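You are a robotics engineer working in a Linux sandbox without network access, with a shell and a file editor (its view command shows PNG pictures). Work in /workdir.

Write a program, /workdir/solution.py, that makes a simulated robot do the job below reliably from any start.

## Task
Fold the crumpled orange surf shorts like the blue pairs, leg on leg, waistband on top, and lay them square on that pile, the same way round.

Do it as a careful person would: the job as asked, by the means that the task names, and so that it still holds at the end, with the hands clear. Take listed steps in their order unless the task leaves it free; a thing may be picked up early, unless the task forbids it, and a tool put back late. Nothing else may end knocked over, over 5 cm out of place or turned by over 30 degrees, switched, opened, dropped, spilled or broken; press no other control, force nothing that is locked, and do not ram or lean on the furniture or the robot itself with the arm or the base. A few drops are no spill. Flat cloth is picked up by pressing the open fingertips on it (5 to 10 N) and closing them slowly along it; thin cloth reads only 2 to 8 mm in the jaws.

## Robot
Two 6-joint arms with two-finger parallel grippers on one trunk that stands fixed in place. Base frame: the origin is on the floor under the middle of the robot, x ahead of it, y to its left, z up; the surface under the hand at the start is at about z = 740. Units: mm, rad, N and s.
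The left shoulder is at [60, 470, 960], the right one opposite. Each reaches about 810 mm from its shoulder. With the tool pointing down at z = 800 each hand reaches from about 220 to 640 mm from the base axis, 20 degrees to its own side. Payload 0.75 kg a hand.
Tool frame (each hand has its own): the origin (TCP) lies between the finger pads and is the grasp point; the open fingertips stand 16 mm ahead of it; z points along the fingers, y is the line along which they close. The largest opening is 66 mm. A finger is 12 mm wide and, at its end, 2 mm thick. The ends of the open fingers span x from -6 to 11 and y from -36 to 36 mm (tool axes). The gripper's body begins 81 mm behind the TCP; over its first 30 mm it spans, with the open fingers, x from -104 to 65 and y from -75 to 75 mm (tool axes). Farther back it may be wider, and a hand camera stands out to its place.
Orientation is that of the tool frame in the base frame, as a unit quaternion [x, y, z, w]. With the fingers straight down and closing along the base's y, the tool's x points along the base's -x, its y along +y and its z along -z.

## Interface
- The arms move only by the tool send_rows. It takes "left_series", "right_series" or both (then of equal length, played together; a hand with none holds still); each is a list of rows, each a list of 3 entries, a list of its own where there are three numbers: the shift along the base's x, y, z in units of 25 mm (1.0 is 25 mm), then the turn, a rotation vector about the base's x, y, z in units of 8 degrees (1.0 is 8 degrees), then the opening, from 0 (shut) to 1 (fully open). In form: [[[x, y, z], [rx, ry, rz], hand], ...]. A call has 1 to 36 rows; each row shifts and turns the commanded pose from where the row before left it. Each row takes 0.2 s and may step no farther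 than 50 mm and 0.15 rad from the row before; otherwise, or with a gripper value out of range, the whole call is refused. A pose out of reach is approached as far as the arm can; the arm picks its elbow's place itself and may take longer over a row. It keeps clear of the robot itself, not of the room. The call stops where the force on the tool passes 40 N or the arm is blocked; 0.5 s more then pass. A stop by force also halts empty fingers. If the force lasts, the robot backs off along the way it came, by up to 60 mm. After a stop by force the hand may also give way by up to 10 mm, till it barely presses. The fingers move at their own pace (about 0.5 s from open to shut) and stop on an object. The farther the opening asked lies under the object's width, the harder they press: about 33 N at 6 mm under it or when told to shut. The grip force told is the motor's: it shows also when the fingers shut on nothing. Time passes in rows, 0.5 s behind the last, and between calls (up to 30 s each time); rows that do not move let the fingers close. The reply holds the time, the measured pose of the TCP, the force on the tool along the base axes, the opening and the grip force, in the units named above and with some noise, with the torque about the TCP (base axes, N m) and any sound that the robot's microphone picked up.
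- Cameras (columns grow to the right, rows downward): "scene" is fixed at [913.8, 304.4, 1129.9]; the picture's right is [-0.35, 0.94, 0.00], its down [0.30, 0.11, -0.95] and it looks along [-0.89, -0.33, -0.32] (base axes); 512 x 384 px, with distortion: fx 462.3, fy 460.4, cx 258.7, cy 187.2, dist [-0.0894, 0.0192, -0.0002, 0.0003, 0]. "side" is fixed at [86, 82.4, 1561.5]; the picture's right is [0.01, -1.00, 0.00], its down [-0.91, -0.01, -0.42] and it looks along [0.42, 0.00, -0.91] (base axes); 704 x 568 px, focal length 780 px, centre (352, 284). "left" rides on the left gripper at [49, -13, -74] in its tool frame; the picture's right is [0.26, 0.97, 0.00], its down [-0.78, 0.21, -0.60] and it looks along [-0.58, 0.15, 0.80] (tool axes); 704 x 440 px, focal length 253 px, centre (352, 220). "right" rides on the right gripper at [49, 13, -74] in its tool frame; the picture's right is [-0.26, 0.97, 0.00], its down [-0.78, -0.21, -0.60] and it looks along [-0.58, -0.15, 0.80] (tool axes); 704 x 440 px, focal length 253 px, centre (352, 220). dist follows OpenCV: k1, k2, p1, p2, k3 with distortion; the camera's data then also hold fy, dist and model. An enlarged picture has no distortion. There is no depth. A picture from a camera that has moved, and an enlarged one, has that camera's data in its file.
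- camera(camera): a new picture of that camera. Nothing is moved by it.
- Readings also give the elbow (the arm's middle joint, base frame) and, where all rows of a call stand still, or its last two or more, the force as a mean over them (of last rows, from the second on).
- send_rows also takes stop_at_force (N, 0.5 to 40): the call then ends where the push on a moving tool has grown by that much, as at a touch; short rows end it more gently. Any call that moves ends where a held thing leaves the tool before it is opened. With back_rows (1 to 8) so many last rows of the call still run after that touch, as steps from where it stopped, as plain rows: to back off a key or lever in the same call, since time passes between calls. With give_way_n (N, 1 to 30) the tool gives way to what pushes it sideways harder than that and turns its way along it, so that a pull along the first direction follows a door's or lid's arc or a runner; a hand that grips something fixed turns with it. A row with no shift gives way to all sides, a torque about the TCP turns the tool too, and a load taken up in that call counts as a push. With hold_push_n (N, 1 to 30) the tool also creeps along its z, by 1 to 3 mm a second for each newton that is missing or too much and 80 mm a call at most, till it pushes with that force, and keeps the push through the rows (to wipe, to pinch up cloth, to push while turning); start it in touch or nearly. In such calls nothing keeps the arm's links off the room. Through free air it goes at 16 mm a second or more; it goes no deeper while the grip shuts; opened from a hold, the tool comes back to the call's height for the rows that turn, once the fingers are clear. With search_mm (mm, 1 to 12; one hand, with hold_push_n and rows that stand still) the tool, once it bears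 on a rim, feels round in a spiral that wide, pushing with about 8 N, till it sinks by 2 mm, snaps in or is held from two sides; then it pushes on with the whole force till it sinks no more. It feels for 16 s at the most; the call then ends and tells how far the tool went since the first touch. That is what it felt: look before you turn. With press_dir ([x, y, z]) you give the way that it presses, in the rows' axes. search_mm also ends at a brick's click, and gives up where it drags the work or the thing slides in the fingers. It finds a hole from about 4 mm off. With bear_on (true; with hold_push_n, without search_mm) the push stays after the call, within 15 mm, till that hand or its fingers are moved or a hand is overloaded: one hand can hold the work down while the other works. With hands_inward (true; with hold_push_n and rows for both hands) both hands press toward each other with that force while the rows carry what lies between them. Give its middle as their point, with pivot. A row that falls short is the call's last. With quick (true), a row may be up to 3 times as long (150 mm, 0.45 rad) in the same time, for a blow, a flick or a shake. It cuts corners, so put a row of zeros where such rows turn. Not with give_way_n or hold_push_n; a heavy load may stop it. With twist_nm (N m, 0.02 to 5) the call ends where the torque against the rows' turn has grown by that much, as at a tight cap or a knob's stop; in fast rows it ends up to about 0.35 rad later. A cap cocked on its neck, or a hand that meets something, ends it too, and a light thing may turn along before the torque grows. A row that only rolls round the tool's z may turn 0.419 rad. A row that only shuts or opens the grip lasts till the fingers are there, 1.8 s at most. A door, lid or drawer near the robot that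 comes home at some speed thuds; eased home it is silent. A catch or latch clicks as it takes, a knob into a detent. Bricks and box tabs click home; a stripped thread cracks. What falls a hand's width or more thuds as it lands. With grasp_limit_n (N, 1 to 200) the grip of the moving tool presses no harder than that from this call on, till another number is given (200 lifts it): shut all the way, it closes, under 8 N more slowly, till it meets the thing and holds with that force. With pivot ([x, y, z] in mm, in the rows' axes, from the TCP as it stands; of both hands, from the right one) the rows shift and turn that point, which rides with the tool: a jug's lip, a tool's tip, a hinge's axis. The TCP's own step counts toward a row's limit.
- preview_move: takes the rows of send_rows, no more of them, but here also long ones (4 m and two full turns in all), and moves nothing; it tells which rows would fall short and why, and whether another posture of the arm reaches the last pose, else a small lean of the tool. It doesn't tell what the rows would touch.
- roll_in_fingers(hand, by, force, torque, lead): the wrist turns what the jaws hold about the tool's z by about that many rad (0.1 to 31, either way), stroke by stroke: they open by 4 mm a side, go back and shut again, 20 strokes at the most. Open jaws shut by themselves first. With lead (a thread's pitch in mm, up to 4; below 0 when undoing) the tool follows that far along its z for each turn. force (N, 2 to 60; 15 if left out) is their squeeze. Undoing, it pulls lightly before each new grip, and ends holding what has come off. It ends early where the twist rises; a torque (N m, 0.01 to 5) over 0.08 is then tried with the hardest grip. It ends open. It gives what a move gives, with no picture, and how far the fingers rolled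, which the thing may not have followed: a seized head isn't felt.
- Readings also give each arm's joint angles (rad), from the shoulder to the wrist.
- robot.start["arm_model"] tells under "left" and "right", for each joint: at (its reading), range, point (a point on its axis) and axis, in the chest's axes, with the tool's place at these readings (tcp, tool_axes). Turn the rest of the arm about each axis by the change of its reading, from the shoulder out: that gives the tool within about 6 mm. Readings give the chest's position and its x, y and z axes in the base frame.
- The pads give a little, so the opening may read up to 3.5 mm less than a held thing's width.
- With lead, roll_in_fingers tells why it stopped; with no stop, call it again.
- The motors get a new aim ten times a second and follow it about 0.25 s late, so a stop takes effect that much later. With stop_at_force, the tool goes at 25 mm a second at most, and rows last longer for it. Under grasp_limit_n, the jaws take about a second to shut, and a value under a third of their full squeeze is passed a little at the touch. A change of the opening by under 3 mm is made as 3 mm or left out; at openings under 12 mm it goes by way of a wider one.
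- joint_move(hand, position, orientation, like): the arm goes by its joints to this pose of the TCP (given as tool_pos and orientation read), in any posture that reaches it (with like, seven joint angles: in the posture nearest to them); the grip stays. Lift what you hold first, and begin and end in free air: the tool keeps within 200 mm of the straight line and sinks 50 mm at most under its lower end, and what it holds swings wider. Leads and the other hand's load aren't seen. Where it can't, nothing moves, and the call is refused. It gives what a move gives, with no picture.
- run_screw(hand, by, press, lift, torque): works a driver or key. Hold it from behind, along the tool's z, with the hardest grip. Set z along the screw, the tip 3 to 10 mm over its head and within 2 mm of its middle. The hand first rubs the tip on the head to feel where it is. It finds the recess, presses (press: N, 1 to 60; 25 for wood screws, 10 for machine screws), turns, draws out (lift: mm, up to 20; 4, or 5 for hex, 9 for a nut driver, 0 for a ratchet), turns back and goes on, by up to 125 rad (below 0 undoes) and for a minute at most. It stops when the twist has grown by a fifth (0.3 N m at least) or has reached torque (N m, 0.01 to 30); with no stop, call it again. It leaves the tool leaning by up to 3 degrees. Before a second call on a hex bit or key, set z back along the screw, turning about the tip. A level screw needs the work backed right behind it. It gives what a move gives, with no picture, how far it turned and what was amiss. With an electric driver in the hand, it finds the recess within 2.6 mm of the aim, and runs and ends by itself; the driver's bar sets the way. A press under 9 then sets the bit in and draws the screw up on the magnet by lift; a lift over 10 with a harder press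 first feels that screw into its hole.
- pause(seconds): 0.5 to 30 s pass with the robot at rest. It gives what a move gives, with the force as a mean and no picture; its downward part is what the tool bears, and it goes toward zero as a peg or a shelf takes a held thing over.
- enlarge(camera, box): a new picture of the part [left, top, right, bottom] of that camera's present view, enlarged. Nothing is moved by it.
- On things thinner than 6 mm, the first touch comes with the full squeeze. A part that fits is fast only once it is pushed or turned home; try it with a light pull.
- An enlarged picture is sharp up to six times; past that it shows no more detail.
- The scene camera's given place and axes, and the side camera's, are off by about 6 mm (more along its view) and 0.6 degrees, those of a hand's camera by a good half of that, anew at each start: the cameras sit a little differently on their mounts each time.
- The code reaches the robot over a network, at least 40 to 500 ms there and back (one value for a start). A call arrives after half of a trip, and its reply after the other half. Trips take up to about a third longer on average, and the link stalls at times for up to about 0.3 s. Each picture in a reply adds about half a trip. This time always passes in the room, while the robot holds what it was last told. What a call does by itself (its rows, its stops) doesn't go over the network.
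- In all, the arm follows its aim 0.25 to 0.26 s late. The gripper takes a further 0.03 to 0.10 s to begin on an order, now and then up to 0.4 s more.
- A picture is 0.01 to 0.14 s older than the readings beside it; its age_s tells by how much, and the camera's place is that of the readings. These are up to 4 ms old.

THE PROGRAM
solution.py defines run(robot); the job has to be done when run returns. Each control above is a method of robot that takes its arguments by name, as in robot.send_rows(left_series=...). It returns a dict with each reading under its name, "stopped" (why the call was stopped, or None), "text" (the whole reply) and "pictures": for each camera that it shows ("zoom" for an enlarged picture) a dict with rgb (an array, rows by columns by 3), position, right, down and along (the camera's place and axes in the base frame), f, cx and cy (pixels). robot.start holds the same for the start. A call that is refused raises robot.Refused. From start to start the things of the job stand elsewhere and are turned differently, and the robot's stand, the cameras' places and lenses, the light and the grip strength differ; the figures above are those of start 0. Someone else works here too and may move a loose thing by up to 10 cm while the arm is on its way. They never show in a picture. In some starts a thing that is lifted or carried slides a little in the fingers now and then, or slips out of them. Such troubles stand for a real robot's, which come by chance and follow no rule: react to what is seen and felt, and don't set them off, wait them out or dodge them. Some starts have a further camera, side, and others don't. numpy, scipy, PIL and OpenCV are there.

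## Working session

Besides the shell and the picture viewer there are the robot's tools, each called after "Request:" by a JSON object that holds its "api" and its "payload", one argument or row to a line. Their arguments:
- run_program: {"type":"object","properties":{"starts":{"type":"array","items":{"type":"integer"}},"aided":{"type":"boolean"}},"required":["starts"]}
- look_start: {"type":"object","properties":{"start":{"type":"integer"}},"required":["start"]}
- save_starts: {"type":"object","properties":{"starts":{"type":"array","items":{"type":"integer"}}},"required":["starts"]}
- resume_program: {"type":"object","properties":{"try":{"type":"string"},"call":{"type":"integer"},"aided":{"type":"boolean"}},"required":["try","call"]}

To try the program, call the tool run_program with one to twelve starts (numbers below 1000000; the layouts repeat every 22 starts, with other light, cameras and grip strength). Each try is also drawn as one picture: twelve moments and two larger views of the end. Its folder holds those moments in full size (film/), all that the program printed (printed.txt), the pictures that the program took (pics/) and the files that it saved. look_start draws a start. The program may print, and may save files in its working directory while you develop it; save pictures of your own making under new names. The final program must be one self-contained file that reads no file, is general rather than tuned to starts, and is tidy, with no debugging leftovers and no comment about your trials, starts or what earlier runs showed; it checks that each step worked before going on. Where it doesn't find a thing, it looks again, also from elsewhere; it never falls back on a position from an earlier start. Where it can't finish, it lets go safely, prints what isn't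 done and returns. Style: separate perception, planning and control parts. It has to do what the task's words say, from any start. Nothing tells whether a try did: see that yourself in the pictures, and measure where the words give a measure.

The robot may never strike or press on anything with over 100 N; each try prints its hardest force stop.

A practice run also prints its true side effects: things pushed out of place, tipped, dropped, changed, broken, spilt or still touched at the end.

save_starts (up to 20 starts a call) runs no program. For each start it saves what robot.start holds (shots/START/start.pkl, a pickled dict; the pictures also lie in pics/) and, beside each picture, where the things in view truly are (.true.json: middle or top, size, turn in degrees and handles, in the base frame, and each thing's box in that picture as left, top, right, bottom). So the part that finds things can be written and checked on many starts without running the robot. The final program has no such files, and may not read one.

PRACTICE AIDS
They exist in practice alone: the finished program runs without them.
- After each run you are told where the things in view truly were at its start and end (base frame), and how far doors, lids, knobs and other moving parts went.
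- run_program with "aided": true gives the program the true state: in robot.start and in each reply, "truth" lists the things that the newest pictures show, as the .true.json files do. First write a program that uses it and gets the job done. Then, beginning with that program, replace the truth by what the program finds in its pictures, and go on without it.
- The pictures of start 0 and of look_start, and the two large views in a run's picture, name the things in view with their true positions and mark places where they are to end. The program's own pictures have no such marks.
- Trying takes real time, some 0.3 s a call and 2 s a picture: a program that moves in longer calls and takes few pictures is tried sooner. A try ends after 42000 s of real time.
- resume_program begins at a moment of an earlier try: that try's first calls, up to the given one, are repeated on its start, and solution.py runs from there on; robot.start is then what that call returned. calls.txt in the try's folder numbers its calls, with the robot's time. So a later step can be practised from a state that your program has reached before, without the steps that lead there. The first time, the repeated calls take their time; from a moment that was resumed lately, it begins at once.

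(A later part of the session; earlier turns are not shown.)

```bash
cd /workdir && cat exp/j11.py; cat exp/dbg.py; cat mk2.py
```

```text
def offset(point, turn, ahead, left, z):
    return at_height(point + ahead * heading(turn) + left * heading(turn + 90), z)

def spatula(point, turn, lean, opening):
    """The left hand with its lower fingertip at the point."""
    up = np.cos(np.radians(lean)) * heading(turn - 90) + np.sin(np.radians(lean)) * UP
    return Pose(LEFT, point + 33 * opening * up, turn, opening=opening).leaning(turn - 90, lean)

def waist_tip(view, guess, turn):
    seen = WAIST_TIP.close_up(view, guess, turn); rim = rim_near(view, orange, seen, 70); side = heading(turn + 90)
    return seen + (12 - (seen - farthest(rim, turn + 90)) @ side) * side

def hems_grasp(tip, turn):
    pose = Pose(RIGHT, offset(tip, turn, 25, 2, 733), turn + 15)
    rake = np.zeros(3)
    lv = pose.level()
    if np.hypot(lv.out, lv.across) <= V['lvl'] and abs(lv.yaw - pose.yaw) < 1: pose = lv
    else:
        pose = pose.moved(heading(turn + 105) * V['rake'][0]).in_reach()
        slope = abs(pose.axes[2, 1]); rake = heading(turn + 105) * V['rake'][1] * min(1, slope / .3) - 31 * slope * UP
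        pose = pose.but(out=pose.moved(rake).in_reach().out).moved((33 * slope + 1) * UP)
    def correct(view):
        seen = HEM_TIPS.close_up(view, tip, turn); NOTE['hems'] = seen
        return None if seen is None else hems_grasp(seen, turn)
    return Grasp(pose, slanted(pose), rake, correct)

def edge_point(view, guess, facing):
    """Where the cloth's edge crosses the line through the guess along that heading."""
    rim = rim_near(view, orange, guess, 75)
    if rim is None: return None
    rim = rim[np.abs((rim - guess) @ heading(facing + 90)) < 10]
    return None if not len(rim) else guess + ((rim - guess) @ heading(facing)).max() * heading(facing)

def centre_grasp(edge):
    pose = Pose(LEFT, at_height(edge + [12, 0, 0], 731), 90, opening=.7).level()
    def correct(view):
        seen = edge_point(view, edge, 180); NOTE['C'] = seen
        return None if seen is None else centre_grasp(seen)
    return Grasp(pose, slanted(pose), 10 * heading(pose.yaw - 90), correct)

def hip_grasp(edge):
    pose = Pose(RIGHT, at_height(edge - [V['inset'], 0, 0], V['press']), 0).level()
    def correct(view):
        seen = edge_point(view, edge, 0); NOTE['H'] = seen
        return None if seen is None else hip_grasp(seen)
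    return Grasp(pose, pose.axes[:, 2] - 0.3 * UP, correct=correct)

TABLE_VIEW = Pose(LEFT, np.array([250., 400, 1200]), -25).pointing_at(np.array([290., 60, 760]))
def pile_view(pile):
    return Pose(RIGHT, pile.place(-95, 158, 1200), 15).pointing_at(pile.place(25, 118, 760))

def watch_pose(pile):
    return Pose(LEFT, pile.place(30, -190, 1080), -75).pointing_at(pile.place(110, 10, 770))

class Job:
    def __init__(s, robot): s.arms = Arms(robot); s.robot = robot
    def survey(s):
        a = s.arms; guess = Pile(np.array([295., -220, 764]), np.array([573., -220, 770]))
        a.move((1, TABLE_VIEW, pile_view(guess)), quick=True)
        pics = {h: a.picture(h) for h in HANDS}
        for h in HANDS: a.mount[h] = mount_shift(h, [pics[h], s.robot.start['pictures'][h]])
        s.first = pics[LEFT]; s.view = View(pics[LEFT], a.mount[LEFT]); s.heap = find_heap(s.view, np.array([450., 110, 0]))
        pile = find_pile(View(pics[RIGHT], a.mount[RIGHT]), guess.place(139, 158, 0)); found = []
        for mark, g in ((PILE_NEAR, pile.near), (PILE_FAR, pile.far)):
            found.append(a.home_in(RIGHT, mark, a.home_in(RIGHT, mark, g, 0), 0, 55))
        s.pile = Pile(*found); a.table_edge = s.pile.near[0] - 60; s.over = pile_view(s.pile); a.move((1, s.over, watch_pose(s.pile)), quick=True); s.watched = find_pile(a.look(LEFT), s.pile.place(139, 158, 0)); print('watched', I(s.pile.measure(np.array([s.watched.near, s.watched.far]))), end='; '); v = a.look(RIGHT); pile = find_pile(v, s.pile.place(139, 158, 0))
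        s.pile_turn = v.turn_onto([pile.near, pile.far], found); CHECK_PILE(s, pile)
    def draw_nearer(s):
        a = s.arms; h = s.heap; found = [a.home_in(LEFT, HEM_TIPS, h.hems, h.turn)]; print('' if found[0] is not None else 'NO HEMS', end=''); found.append(a.home_in(LEFT, WAIST_TIP, h.waist + found[0] - h.hems, h.turn))
        s.table_turn = s.view.turn_onto([h.hems, h.waist], found); s.view = View(s.first, a.mount[LEFT], s.table_turn, a.table_edge); h = s.heap = Heap(found[1], found[0]); s.turn0 = s.table_turn
        if flat_distance(h.hems, SHOULDER[RIGHT]) < 622: return
        x = np.clip(h.hems[0], 300, 325); goal = np.array([x, -470 + np.sqrt(560 ** 2 - (x - 60) ** 2), h.hems[2]]); shift = goal - h.hems
        px, py, z = V['drag']; p = Pose(LEFT, offset(h.hems, h.turn, px - 283, py - 86, z), 90).level(); q = p.moved(shift).level(); n = int(np.linalg.norm(shift) / 20) + 1
        t0 = DBG['spy'].tr; a.move((1, p.moved(130 * UP)), quick=True)
        a.move((2, p.moved(50 * UP)), (4, p), (n, q), (1, q.moved(4 * UP)), (3, q.moved(90 * UP))); a.move((1, TABLE_VIEW), quick=True)
        s.view = a.look(LEFT, s.table_turn); s.heap = find_heap(s.view, offset(goal, h.turn, 160, 40, 0)); TRUTH('side' if 'side' in s.robot.start['pictures'] else 'scene')
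        t1 = DBG['spy'].tr; inv0, a0 = heap_frame(t0); inv1, a1 = heap_frame(t1); pts = lambda t: t['own_corners'] + [t['neck']]
        print('drag', I(shift[:2]), 'moved', I((np.array(t1['neck']) - t0['neck'])[:2]), 'turn %.0f' % (a1 - a0), 'warp', ', '.join(I(inv1(q) - inv0(p)) for p, q in zip(pts(t0), pts(t1))), end='; '); DBG['t0'] = t1
    def take_waist(s, w, turn):
        a = s.arms; dx, depth, h = V['neck']; tip = offset(w, turn, 3, -19, 773)
        at = lambda d, z, op=1: spatula(offset(tip, turn, dx, -d, z), turn, 55, op)
        a.move((1, at(-45, 835)), quick=True); a.move((3, at(-32, 782))); view = a.look(LEFT)
        first = tip; tip = find_band_corner(view, tip, turn, 35)
        z0 = a.feel_table(at(-32, 757)); pass
        tip = find_band_corner(view, at_height(tip, z0 + BAND_HEIGHT), turn, 25); z = z0 + h; t0 = a.reading['time']
        lag = a.creep([at(-30, z - 14), at(-24, z - 7), at(-18, z - 3), at(-12, z)])
        second = tip; tip = find_band_corner(a.look(LEFT), tip, turn, 15); pass
        lag = a.creep([at(-6, z)], lag); pass
        for d in (depth, depth + 9):
            a.move((2, at(d / 2, z).moved(lag)), (2, at(d, z + 1).moved(lag))); got = (a.tip(LEFT) - at(d, z).tip); a.picture(LEFT)
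            a.move((2, at(d, z + 7, .4).moved(lag)), (2, at(d, z + 13, 0).moved(lag)), (1, at(d, z + 14, 0).moved(lag))); print('| d', d, '(' + I(got) + ')', a.opening(LEFT), end=' ')
            if a.opening(LEFT) > 3.2 or d > depth: break
            z -= 4; a.move((2, at(d, z + 2).moved(lag)), (3, at(-8, z - 2).moved(lag)))
    def leg_on_leg(s):
        s.draw_nearer()
        a = s.arms; h = s.heap
        w = a.home_in(LEFT, WAIST_TIP, h.waist, h.turn); NOTE['waist'] = w
        G = a.close_in([hems_grasp(h.hems, h.turn)]); h = Heap(w, NOTE['hems']); CHECK_HEAP(s, [0] + G)
        s.take_waist(w, h.turn)
        a.pinch(G); SAY('shut')
        x0 = s.pile.near[0] + 25; yr = max(-105, s.pile.near[1] + 70) - 178; l, r = a.aim[LEFT], a.aim[RIGHT]; over = 25 * (yr < s.pile.near[1] + 30); y = yr + V['span'] / 2
        def at(x, z, yaw, dy, more=0):
            p, q = both_hands(np.array([x0 + x, y + dy, z]), 90, V['span'] + more, Pose(LEFT, UP, yaw), Pose(RIGHT, UP, V['ryaw'])); return p.leaning(-90, 45), q.moved(over * UP)
        a.move((4, l.moved(90 * UP), r.moved(110 * UP))); SAY('up'); a.picture(RIGHT)
        a.move((1, *at(250, 1150, -90, -25, -22)), (3, *at(min(385, 705 - x0), 1085, -90, -50)), (3, *at(min(350, 690 - x0), 1000, -90, -50)), (7, *at(110, 830, -75, -50)), (3, *at(30, 778, -55, V['pull'] - 35, 5)), (2, *at(0, 760, -45, V['pull'], 10))); SAY('held')
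        l, r = a.aim[LEFT], a.aim[RIGHT]
        a.move((1, l.moved(4 * UP, opening=.35), r.moved(2 * UP, opening=.6)), (2, l.moved([0, 25, 15], opening=.35), r.moved(8 * UP, opening=.6)), (2, l.moved([0, 60, 80], opening=.35), r.moved(90 * UP, opening=.6)))
        a.move((1, TABLE_VIEW, Pose(RIGHT, np.array([330., -330, 980]), 60)), quick=True)
        s.middle = np.array([x0 + 100, y, 752])
    def take_across(s):
        rim = outline(s.arms.look(LEFT, s.table_turn), orange, s.middle, 150)
        a = s.arms; x0 = rim[:, 0].min(); top = rim[(rim[:, 0] > x0 + 50) & (rim[:, 0] < x0 + 140), 1].max(); k = top - V['u']
        cut = lambda y: rim[np.abs(rim[:, 1] - y) < 8, 0]; C, H = np.array([cut(k).min(), k, 750]), np.array([cut(k - V['du']).max(), k - V['du'], 750]); CHECK_HALF(s, top, C, H)
        G = a.close_in([centre_grasp(C), hip_grasp(H)]); print('CH', NOTE['C'][0].round(), NOTE['H'][0].round(), 'lean', I([G[1].pose.yaw, G[1].pose.out, G[1].pose.across]), end='; ')
        a.pinch(G); print('F', I(a.reading['right_force']), end=' '); SAY('shut')
        return flat_distance(a.aim[LEFT].tip, a.aim[RIGHT].tip)
    def lay(s, d):
        a = s.arms; d -= V['slack']; l, r = a.aim[LEFT], a.aim[RIGHT]; P = s.pile; x = P.near[0] + 45; t = P.turn
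        def hands(c, alpha, low=0):
            while not Pose(LEFT, c, 0).reachable(): c = c + [0, 2, 0]
            return Pose(LEFT, c, alpha, opening=0), Pose(RIGHT, c + d * heading(alpha - 90) + (25 - low) * heading(alpha) - low * UP, alpha - 90, opening=0).leaning(alpha, 25 - low)
        at = lambda y, z, alpha=90, low=25: hands(np.array([x, y, z]), alpha, low)
        way = (l.tip - r.tip) * [1, 1, 0] / (d + V['slack']); a.move((2, l.moved(22 * UP), r.moved(way * V['slack'] + 28 * UP)), (3, l.moved(75 * UP), r.moved(way * V['slack'] + 80 * UP))); SAY('up')
        a.move((3, *hands(at_height(l.tip + [10, 30, 0], 880), 90, 25)), (5, *at(55, 1030)), (2, *at(65, 1010))); SAY('hang'); HANG(s)
        z = V['hz']; y1 = P.near[1]; al = V['free']
        a.move((2, *at(45, 975)), (6, *at(-100, 900, 90, 20)), (3, *at((y1 - 100) / 2, z + 30, 85, 10)), (4, *hands(P.place(62, -22, z + 10), t + 72)), (4, *hands(P.place(62, -5, z - 10), t + al))); SAY('down')
        l, r = a.aim[LEFT].but(out=0), a.aim[RIGHT]; pass
        a.move((2, l.moved([0, 3, 0], opening=.35)), (2, l.moved([-25, 40, 25], opening=.35)), (2, l.moved([-45, 125, 90], opening=.35)))
        a.move((1, watch_pose(P)), quick=True); s.turn = t + al; start = P.measure(r.tip)
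        s.tow(P.place(start[0] - 5, 190, V['tz'])); s.tow(P.place(start[0] - 35, 255, V['tz']))
        for _ in range(6):
            packet = s.watch(); grip = at_height(a.tip(RIGHT), V['tz']); lag = (a.aim[RIGHT].tip - grip) * [1, 1, 0]
            via, end = plan_tow(grip, packet, P.place(139, 140 + V['shift'], 0), t + V['skew']); print('h', I(P.measure(grip)), 'via', I(P.measure(via)), 'end', I(P.measure(end)))
            if flat_distance(grip, end) < 28: break
            s.tow(via + lag)
        h = a.aim[RIGHT].but(tip=at_height(end + lag, 792))
        a.move((2, h), (2, h.moved([-6, 0, 2], opening=.45)), (3, h.moved([-12, 0, 70], opening=.45)))
        a.move((1, s.over), quick=True); s.watch()
    def tow(s, goal):
        a = s.arms; here = a.aim[RIGHT].tip; count = int(flat_distance(goal, here) / 22) + 1; legs = []
        for there in np.linspace(here, goal, count + 1)[1:]:
            s.turn = trailing(s.turn, here, there); here = there
            legs.append((1, Pose(RIGHT, here, s.turn - 90, opening=0).leaning(s.turn, np.clip((s.pile.measure(here)[0] - 60) / 6, 0, 30)).in_reach()))
        a.move(*legs)
    def watch(s):
        a = s.arms; W = s.watched; P = s.pile; seen = find_packet(a.look(LEFT), W.place(150, 60, 0), s.turn - P.turn + W.turn)
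        packet = Pile(*[P.place(*W.measure(p), 782) for p in (seen.near, seen.far)]); t = DBG['spy'].tr; p = true_pile() if DBG['spy'].blue else P
        print(' pred %.0f saw %.0f' % (s.turn - P.turn, packet.turn - P.turn), 'C', I(P.measure(packet.near)), 'N', I(P.measure(packet.far)), '/', I(p.measure(np.array(t['neck']))) if t else '', a.opening(RIGHT), end=' '); s.turn = packet.turn
        return packet
    def packet(s):
        rim = outline(s.arms.look(RIGHT, s.pile_turn), orange, s.pile.place(120, 140, 782), 100); CHECK_PACKET(s, rim); return rim
    def tug(s, name, guess, facing, goal, swing=0):
        a = s.arms
        def grasp(p):
            n = heading(facing); pose = Pose(RIGHT, at_height(p - 14 * n, V['tz']), facing + 90, opening=.7).level()
            def correct(view):
                if name == 'O': rim = rim_near(view, orange, at_height(guess, 783), 45); seen = None if rim is None else farthest(rim, facing)
                else: seen = edge_point(view, at_height(p, 783), facing)
                NOTE['tug'] = seen; return None if seen is None else grasp(seen)
            return Grasp(pose, slanted(pose), -12 * n, correct)
        G = a.close_in([grasp(guess)])
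        if G is None: print('no', name, end='; '); return
        a.pinch(G); print('\n ', name, I(s.pile.measure(NOTE['tug'])), 'grip', a.opening(RIGHT), end=' '); p = a.aim[RIGHT]
        q = p.but(tip=at_height(goal - 24 * heading(facing + swing), 783), yaw=p.yaw + swing); n = int(flat_distance(p.tip, q.tip) / 15) + 2
        a.move((2, p.but(tip=at_height(p.tip, 800))), (n, q.moved(17 * UP)), (2, q)); print(a.opening(RIGHT), end=' ')
        a.move((2, q.moved(5 * heading(facing + swing), opening=.45)), (2, q.moved(25 * heading(facing + swing) + 50 * UP, opening=.45))); a.move((1, s.over), quick=True); s.packet()
    def correct(s):
        T = lambda: [np.array(q) for q in DBG['spy'].tr['own_corners'] + [DBG['spy'].tr['neck']]]; P = s.pile; t = P.turn
        o = max(T()[:2], key=lambda q: q @ heading(-55)); s.tug('O', o, t - 55, P.place(195, 305, 0))
        for name, share, across in V['tugs']:
            c = T(); w = (c[2] + c[3]) / 2; n = c[4]; skew = wrap(angle_of(n - w) - 90 - t)
            s.tug(name, n + share * (w - n), t + skew, P.place(276, across, 0), -skew)

def HANG(s):
    s.arms.picture(RIGHT); s.arms.picture(LEFT); t = DBG['spy'].tr; h = s.arms.tip(RIGHT); print('[', ', '.join(I(np.subtract(q, h)[[0, 2]]) for q in t['own_corners'] + [t['neck']]), ']', end=' ')

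def WHERE(s):
    s.arms.picture(LEFT); t = DBG['spy'].tr; p = true_pile()
    print('[', ', '.join(I(p.measure(np.array(q))) for q in t['own_corners'] + [t['neck']]), 'z', I([q[2] for q in t['own_corners'][:2]]), '] ')

def run(robot):
    job = Job(SPY(robot)); DEBUG(job); job.survey(); job.leg_on_leg()
    if not GOOD_HALF(): return
    job.lay(job.take_across()); job.packet()

def variant_values(k):
    return dict(neck=(5, 19, 24.5), lvl=26, rake=(0, 14), u=245, span=422, drag=(415, 100, 737), inset=42, du=[42, 55][k // 2 % 2], press=718, slack=18, hz=830, tz=805, free=52, ryaw=[45, 85, 45][k // 4], pull=[10, 35][k % 2], shift=8, skew=-2)

import json, time
np.set_printoptions(suppress=True, precision=0, linewidth=200)
NOTE = {}; V = {}; DBG = {}
I = lambda v: ' '.join('%.0f' % x for x in np.ravel(v))
class SPY:
    def __init__(s, robot):
        s.r = robot; s.start = robot.start; s.Refused = robot.Refused; s.f = open('log.jsonl', 'w'); s.tr = s.blue = None; s.n = 0; s.arms = None; DBG['spy'] = s; s.log('start', robot.start)
    def log(s, tag, r):
        for t in r.get('truth', []):
            if t['name'].startswith('orange'): s.tr = t
            if 'blue' in t['name'] and t['centre'][2] > 758:
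                if s.blue and flat_distance(s.blue['centre'], t['centre']) + abs(s.blue['yaw'] - t['yaw']) > 3: print('PILE MOVED', s.n, I(np.subtract(t['centre'], s.blue['centre'])[:2]), end='; ')
                s.blue = t
        d = {k: v for k, v in r.items() if k not in ('pictures', 'text', 'arm_model')}; d['tag'] = tag; d['call'] = s.n; s.n += 1
        if s.arms: d['aim'] = {h: [*p.tip, p.yaw, p.out, p.across, p.opening] for h, p in s.arms.aim.items()}
        s.f.write(json.dumps(d, default=lambda o: o.tolist()) + '\n'); s.f.flush(); return r
    def send_rows(s, **k):
        r = s.r.send_rows(**k); odd = [f'{a[:24]} {str(b)[:75]}' for a, b in r.items() if a.startswith('stopped in') or 'out of reach' in a]
        if odd: print(f'!{s.n} t={r["time"]}', *odd, end='; ')
        s.pending = r; return r
    def camera(s, camera): return s.log('cam ' + camera, s.r.camera(camera=camera))
    def enlarge(s, **k): return s.log('zoom', s.r.enlarge(**k))
def DEBUG(job):
    spy = DBG['spy']; spy.arms = job.arms; DBG['job'] = job; k = variant(spy); V.update(variant_values(k)); print('variant', k, end='; '); DBG['t0'] = spy.tr
    send = spy.send_rows
    def flush():
        if getattr(spy, 'pending', None): r, spy.pending = spy.pending, None; spy.log('move', r)
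    def wrapped(**k): flush(); return send(**k)
    spy.send_rows = wrapped; play = job.arms._play
    def played(*a): r = play(*a); flush(); return r
    job.arms._play = played
def SAY(tag): a = DBG['job'].arms; print(tag, a.reading['time'], [a.opening(h) for h in HANDS], end='; ')
def TRUTH(cam='scene'): DBG['spy'].camera(cam)
def heap_frame(t):
    a = np.array(np.array(t['own_corners'])[:, :2].tolist() + [t['neck'][:2]]) @ [1, 1j]; b = np.array([[492, 92], [467, 214], [479, 158], [531, 136], [446, 265]]) @ [1, 1j]
    r = ((a - a.mean()) * np.conj(b - b.mean())).sum(); r /= abs(r)
    def inv(p): z = (p[0] + 1j * p[1] - a.mean()) / r + b.mean(); return np.array([z.real, z.imag])
    return inv, np.degrees(np.angle(r))
def true_pile():
    b = DBG['spy'].blue; c = np.array(b['centre'], float); t = b['yaw'] + 90; n = c - 139 * heading(t) + 158.5 * heading(t + 90); return Pile(n, n + 278 * heading(t))
def CHECK_PILE(s, wide):
    if DBG['spy'].blue: p = true_pile(); print('pile err', I((s.pile.near - p.near)[:2]), ',', I((s.pile.far - p.far)[:2]), 'cam %.0f' % np.degrees(Rotation.from_matrix(s.pile_turn).magnitude()), end='; ')
def CHECK_HEAP(s, G):
    if DBG['t0'] and V.get('heap'):
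        inv, a = heap_frame(DBG['t0']); print('heap turn err %.0f wide' % (s.heap.turn - a), I(inv(s.heap.waist) - [428.5, 280]), ',', I(inv(s.heap.hems) - [283, 86]), 'close', I(inv(NOTE['waist']) - [428.5, 280]), ',', I(inv(NOTE['hems']) - [283, 86]), 'lean', I([G[1].pose.out, G[1].pose.across]), end='; ')
def GOOD_HALF():
    TRUTH('side' if 'side' in DBG['spy'].start['pictures'] else 'scene'); t = DBG['spy'].tr
    if not t: return True
    c = np.array(t['own_corners']); dO, dW = np.linalg.norm(c[0] - c[1]), np.linalg.norm((c[2] - c[3])[:2]); print('dO %.0f dW %.0f' % (dO, dW), end='; '); return dO < 75 and dW < 75
def CHECK_HALF(s, top, C, H):
    t = DBG['spy'].tr; print('top err %.0f' % (top - t['neck'][1]) if t else '', 'CH', I([C[0], H[0], C[1]]), end='; ')
def CHECK_PACKET(s, rim):
    t = DBG['spy'].tr; m = s.pile.measure(rim); print('\nseen' if not DBG.get('seen') else 'seen', I([m[:, 0].min(), m[:, 0].max(), m[:, 1].min(), m[:, 1].max()]), end=' ')
    DBG['seen'] = 1
    if t:
        p = true_pile(); print('|', ', '.join(n + ' ' + I(p.measure(np.array(q))) for n, q in zip(['O0', 'O1', 'W2', 'W3', 'N'], t['own_corners'] + [t['neck']])), 'top %.0f' % t['top_z'], 't', s.arms.reading['time'], end='; ')

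import pickle, os, base64
def PLAIN(v):
    if isinstance(v, (Pose, Pile)): return ('obj', type(v).__name__, dict(v.__dict__))
    return {k: PLAIN(x) for k, x in v.items()} if isinstance(v, dict) else v
def REBUILD(v):
    if isinstance(v, tuple) and v and isinstance(v[0], str) and v[0] == 'obj': return globals()[v[1]](**v[2])
    return {k: REBUILD(x) for k, x in v.items()} if isinstance(v, dict) else v
def CHECKPOINT(s, name):
    a = s.arms; spy = DBG['spy']
    st = dict(key=a.reading['left_tool_pos'] + a.reading['right_tool_pos'], time=a.reading['time'], name=name, blue=spy.blue, tr=spy.tr, arms={k: getattr(a, k) for k in ('aim', 'mount', 'table_edge')},
              job={k: v for k, v in s.__dict__.items() if k not in ('arms', 'robot', 'first', 'view', 'heap')})
    open(f'state_{name}.b64', 'w').write(base64.b64encode(pickle.dumps(PLAIN(st))).decode()); print(f'<{name} {spy.n - 1}>', end=' ')
def RESTORE(job):
    spy = DBG['spy']; r = spy.start
    if r['time'] < 5: return None
    st = min([REBUILD(pickle.loads(base64.b64decode(b))) for b in STATES], key=lambda st: np.linalg.norm(np.subtract(st['key'], r['left_tool_pos'] + r['right_tool_pos'])) + abs(st['time'] - r['time']))
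    job.arms.__dict__.update(st['arms']); job.__dict__.update(st['job']); spy.blue = st['blue']; spy.tr = st['tr']; print('from', st['name'], 'dt %.1f' % (r['time'] - st['time']), end='; '); return st['name']
"""mk2.py job.py starts... [@RUN:name]: builds solution.py with the experiment wrapper"""
import sys,pickle,glob
src=''.join(open(f).read() for f in sorted(glob.glob('src/[a-d]_*.py'))+sys.argv[1].split(',')+['exp/dbg.py'])
keys=[pickle.load(open(f'shots/{i}/start.pkl','rb')) for i in sys.argv[2:] if i[0]!='@']
states=[open(f).read() for a in sys.argv[2:] if a[0]=='@' for f in glob.glob('runs/%s_start*/state_%s.b64'%tuple(a[1:].split(':')))]
src+=f"STATES={states}\nKEYS={[k['left_tool_pos']+k['right_tool_pos']+list(map(float,k['pictures']['scene']['position'])) for k in keys]}\ndef variant(robot): s=robot.start; return int.from_bytes(os.urandom(2),'big') if s['time']>5 else int(np.argmin(np.linalg.norm(np.array(KEYS)-(s['left_tool_pos']+s['right_tool_pos']+list(s['pictures']['scene']['position'])),axis=1)))\n"
open('solution.py','w').write(src)
```

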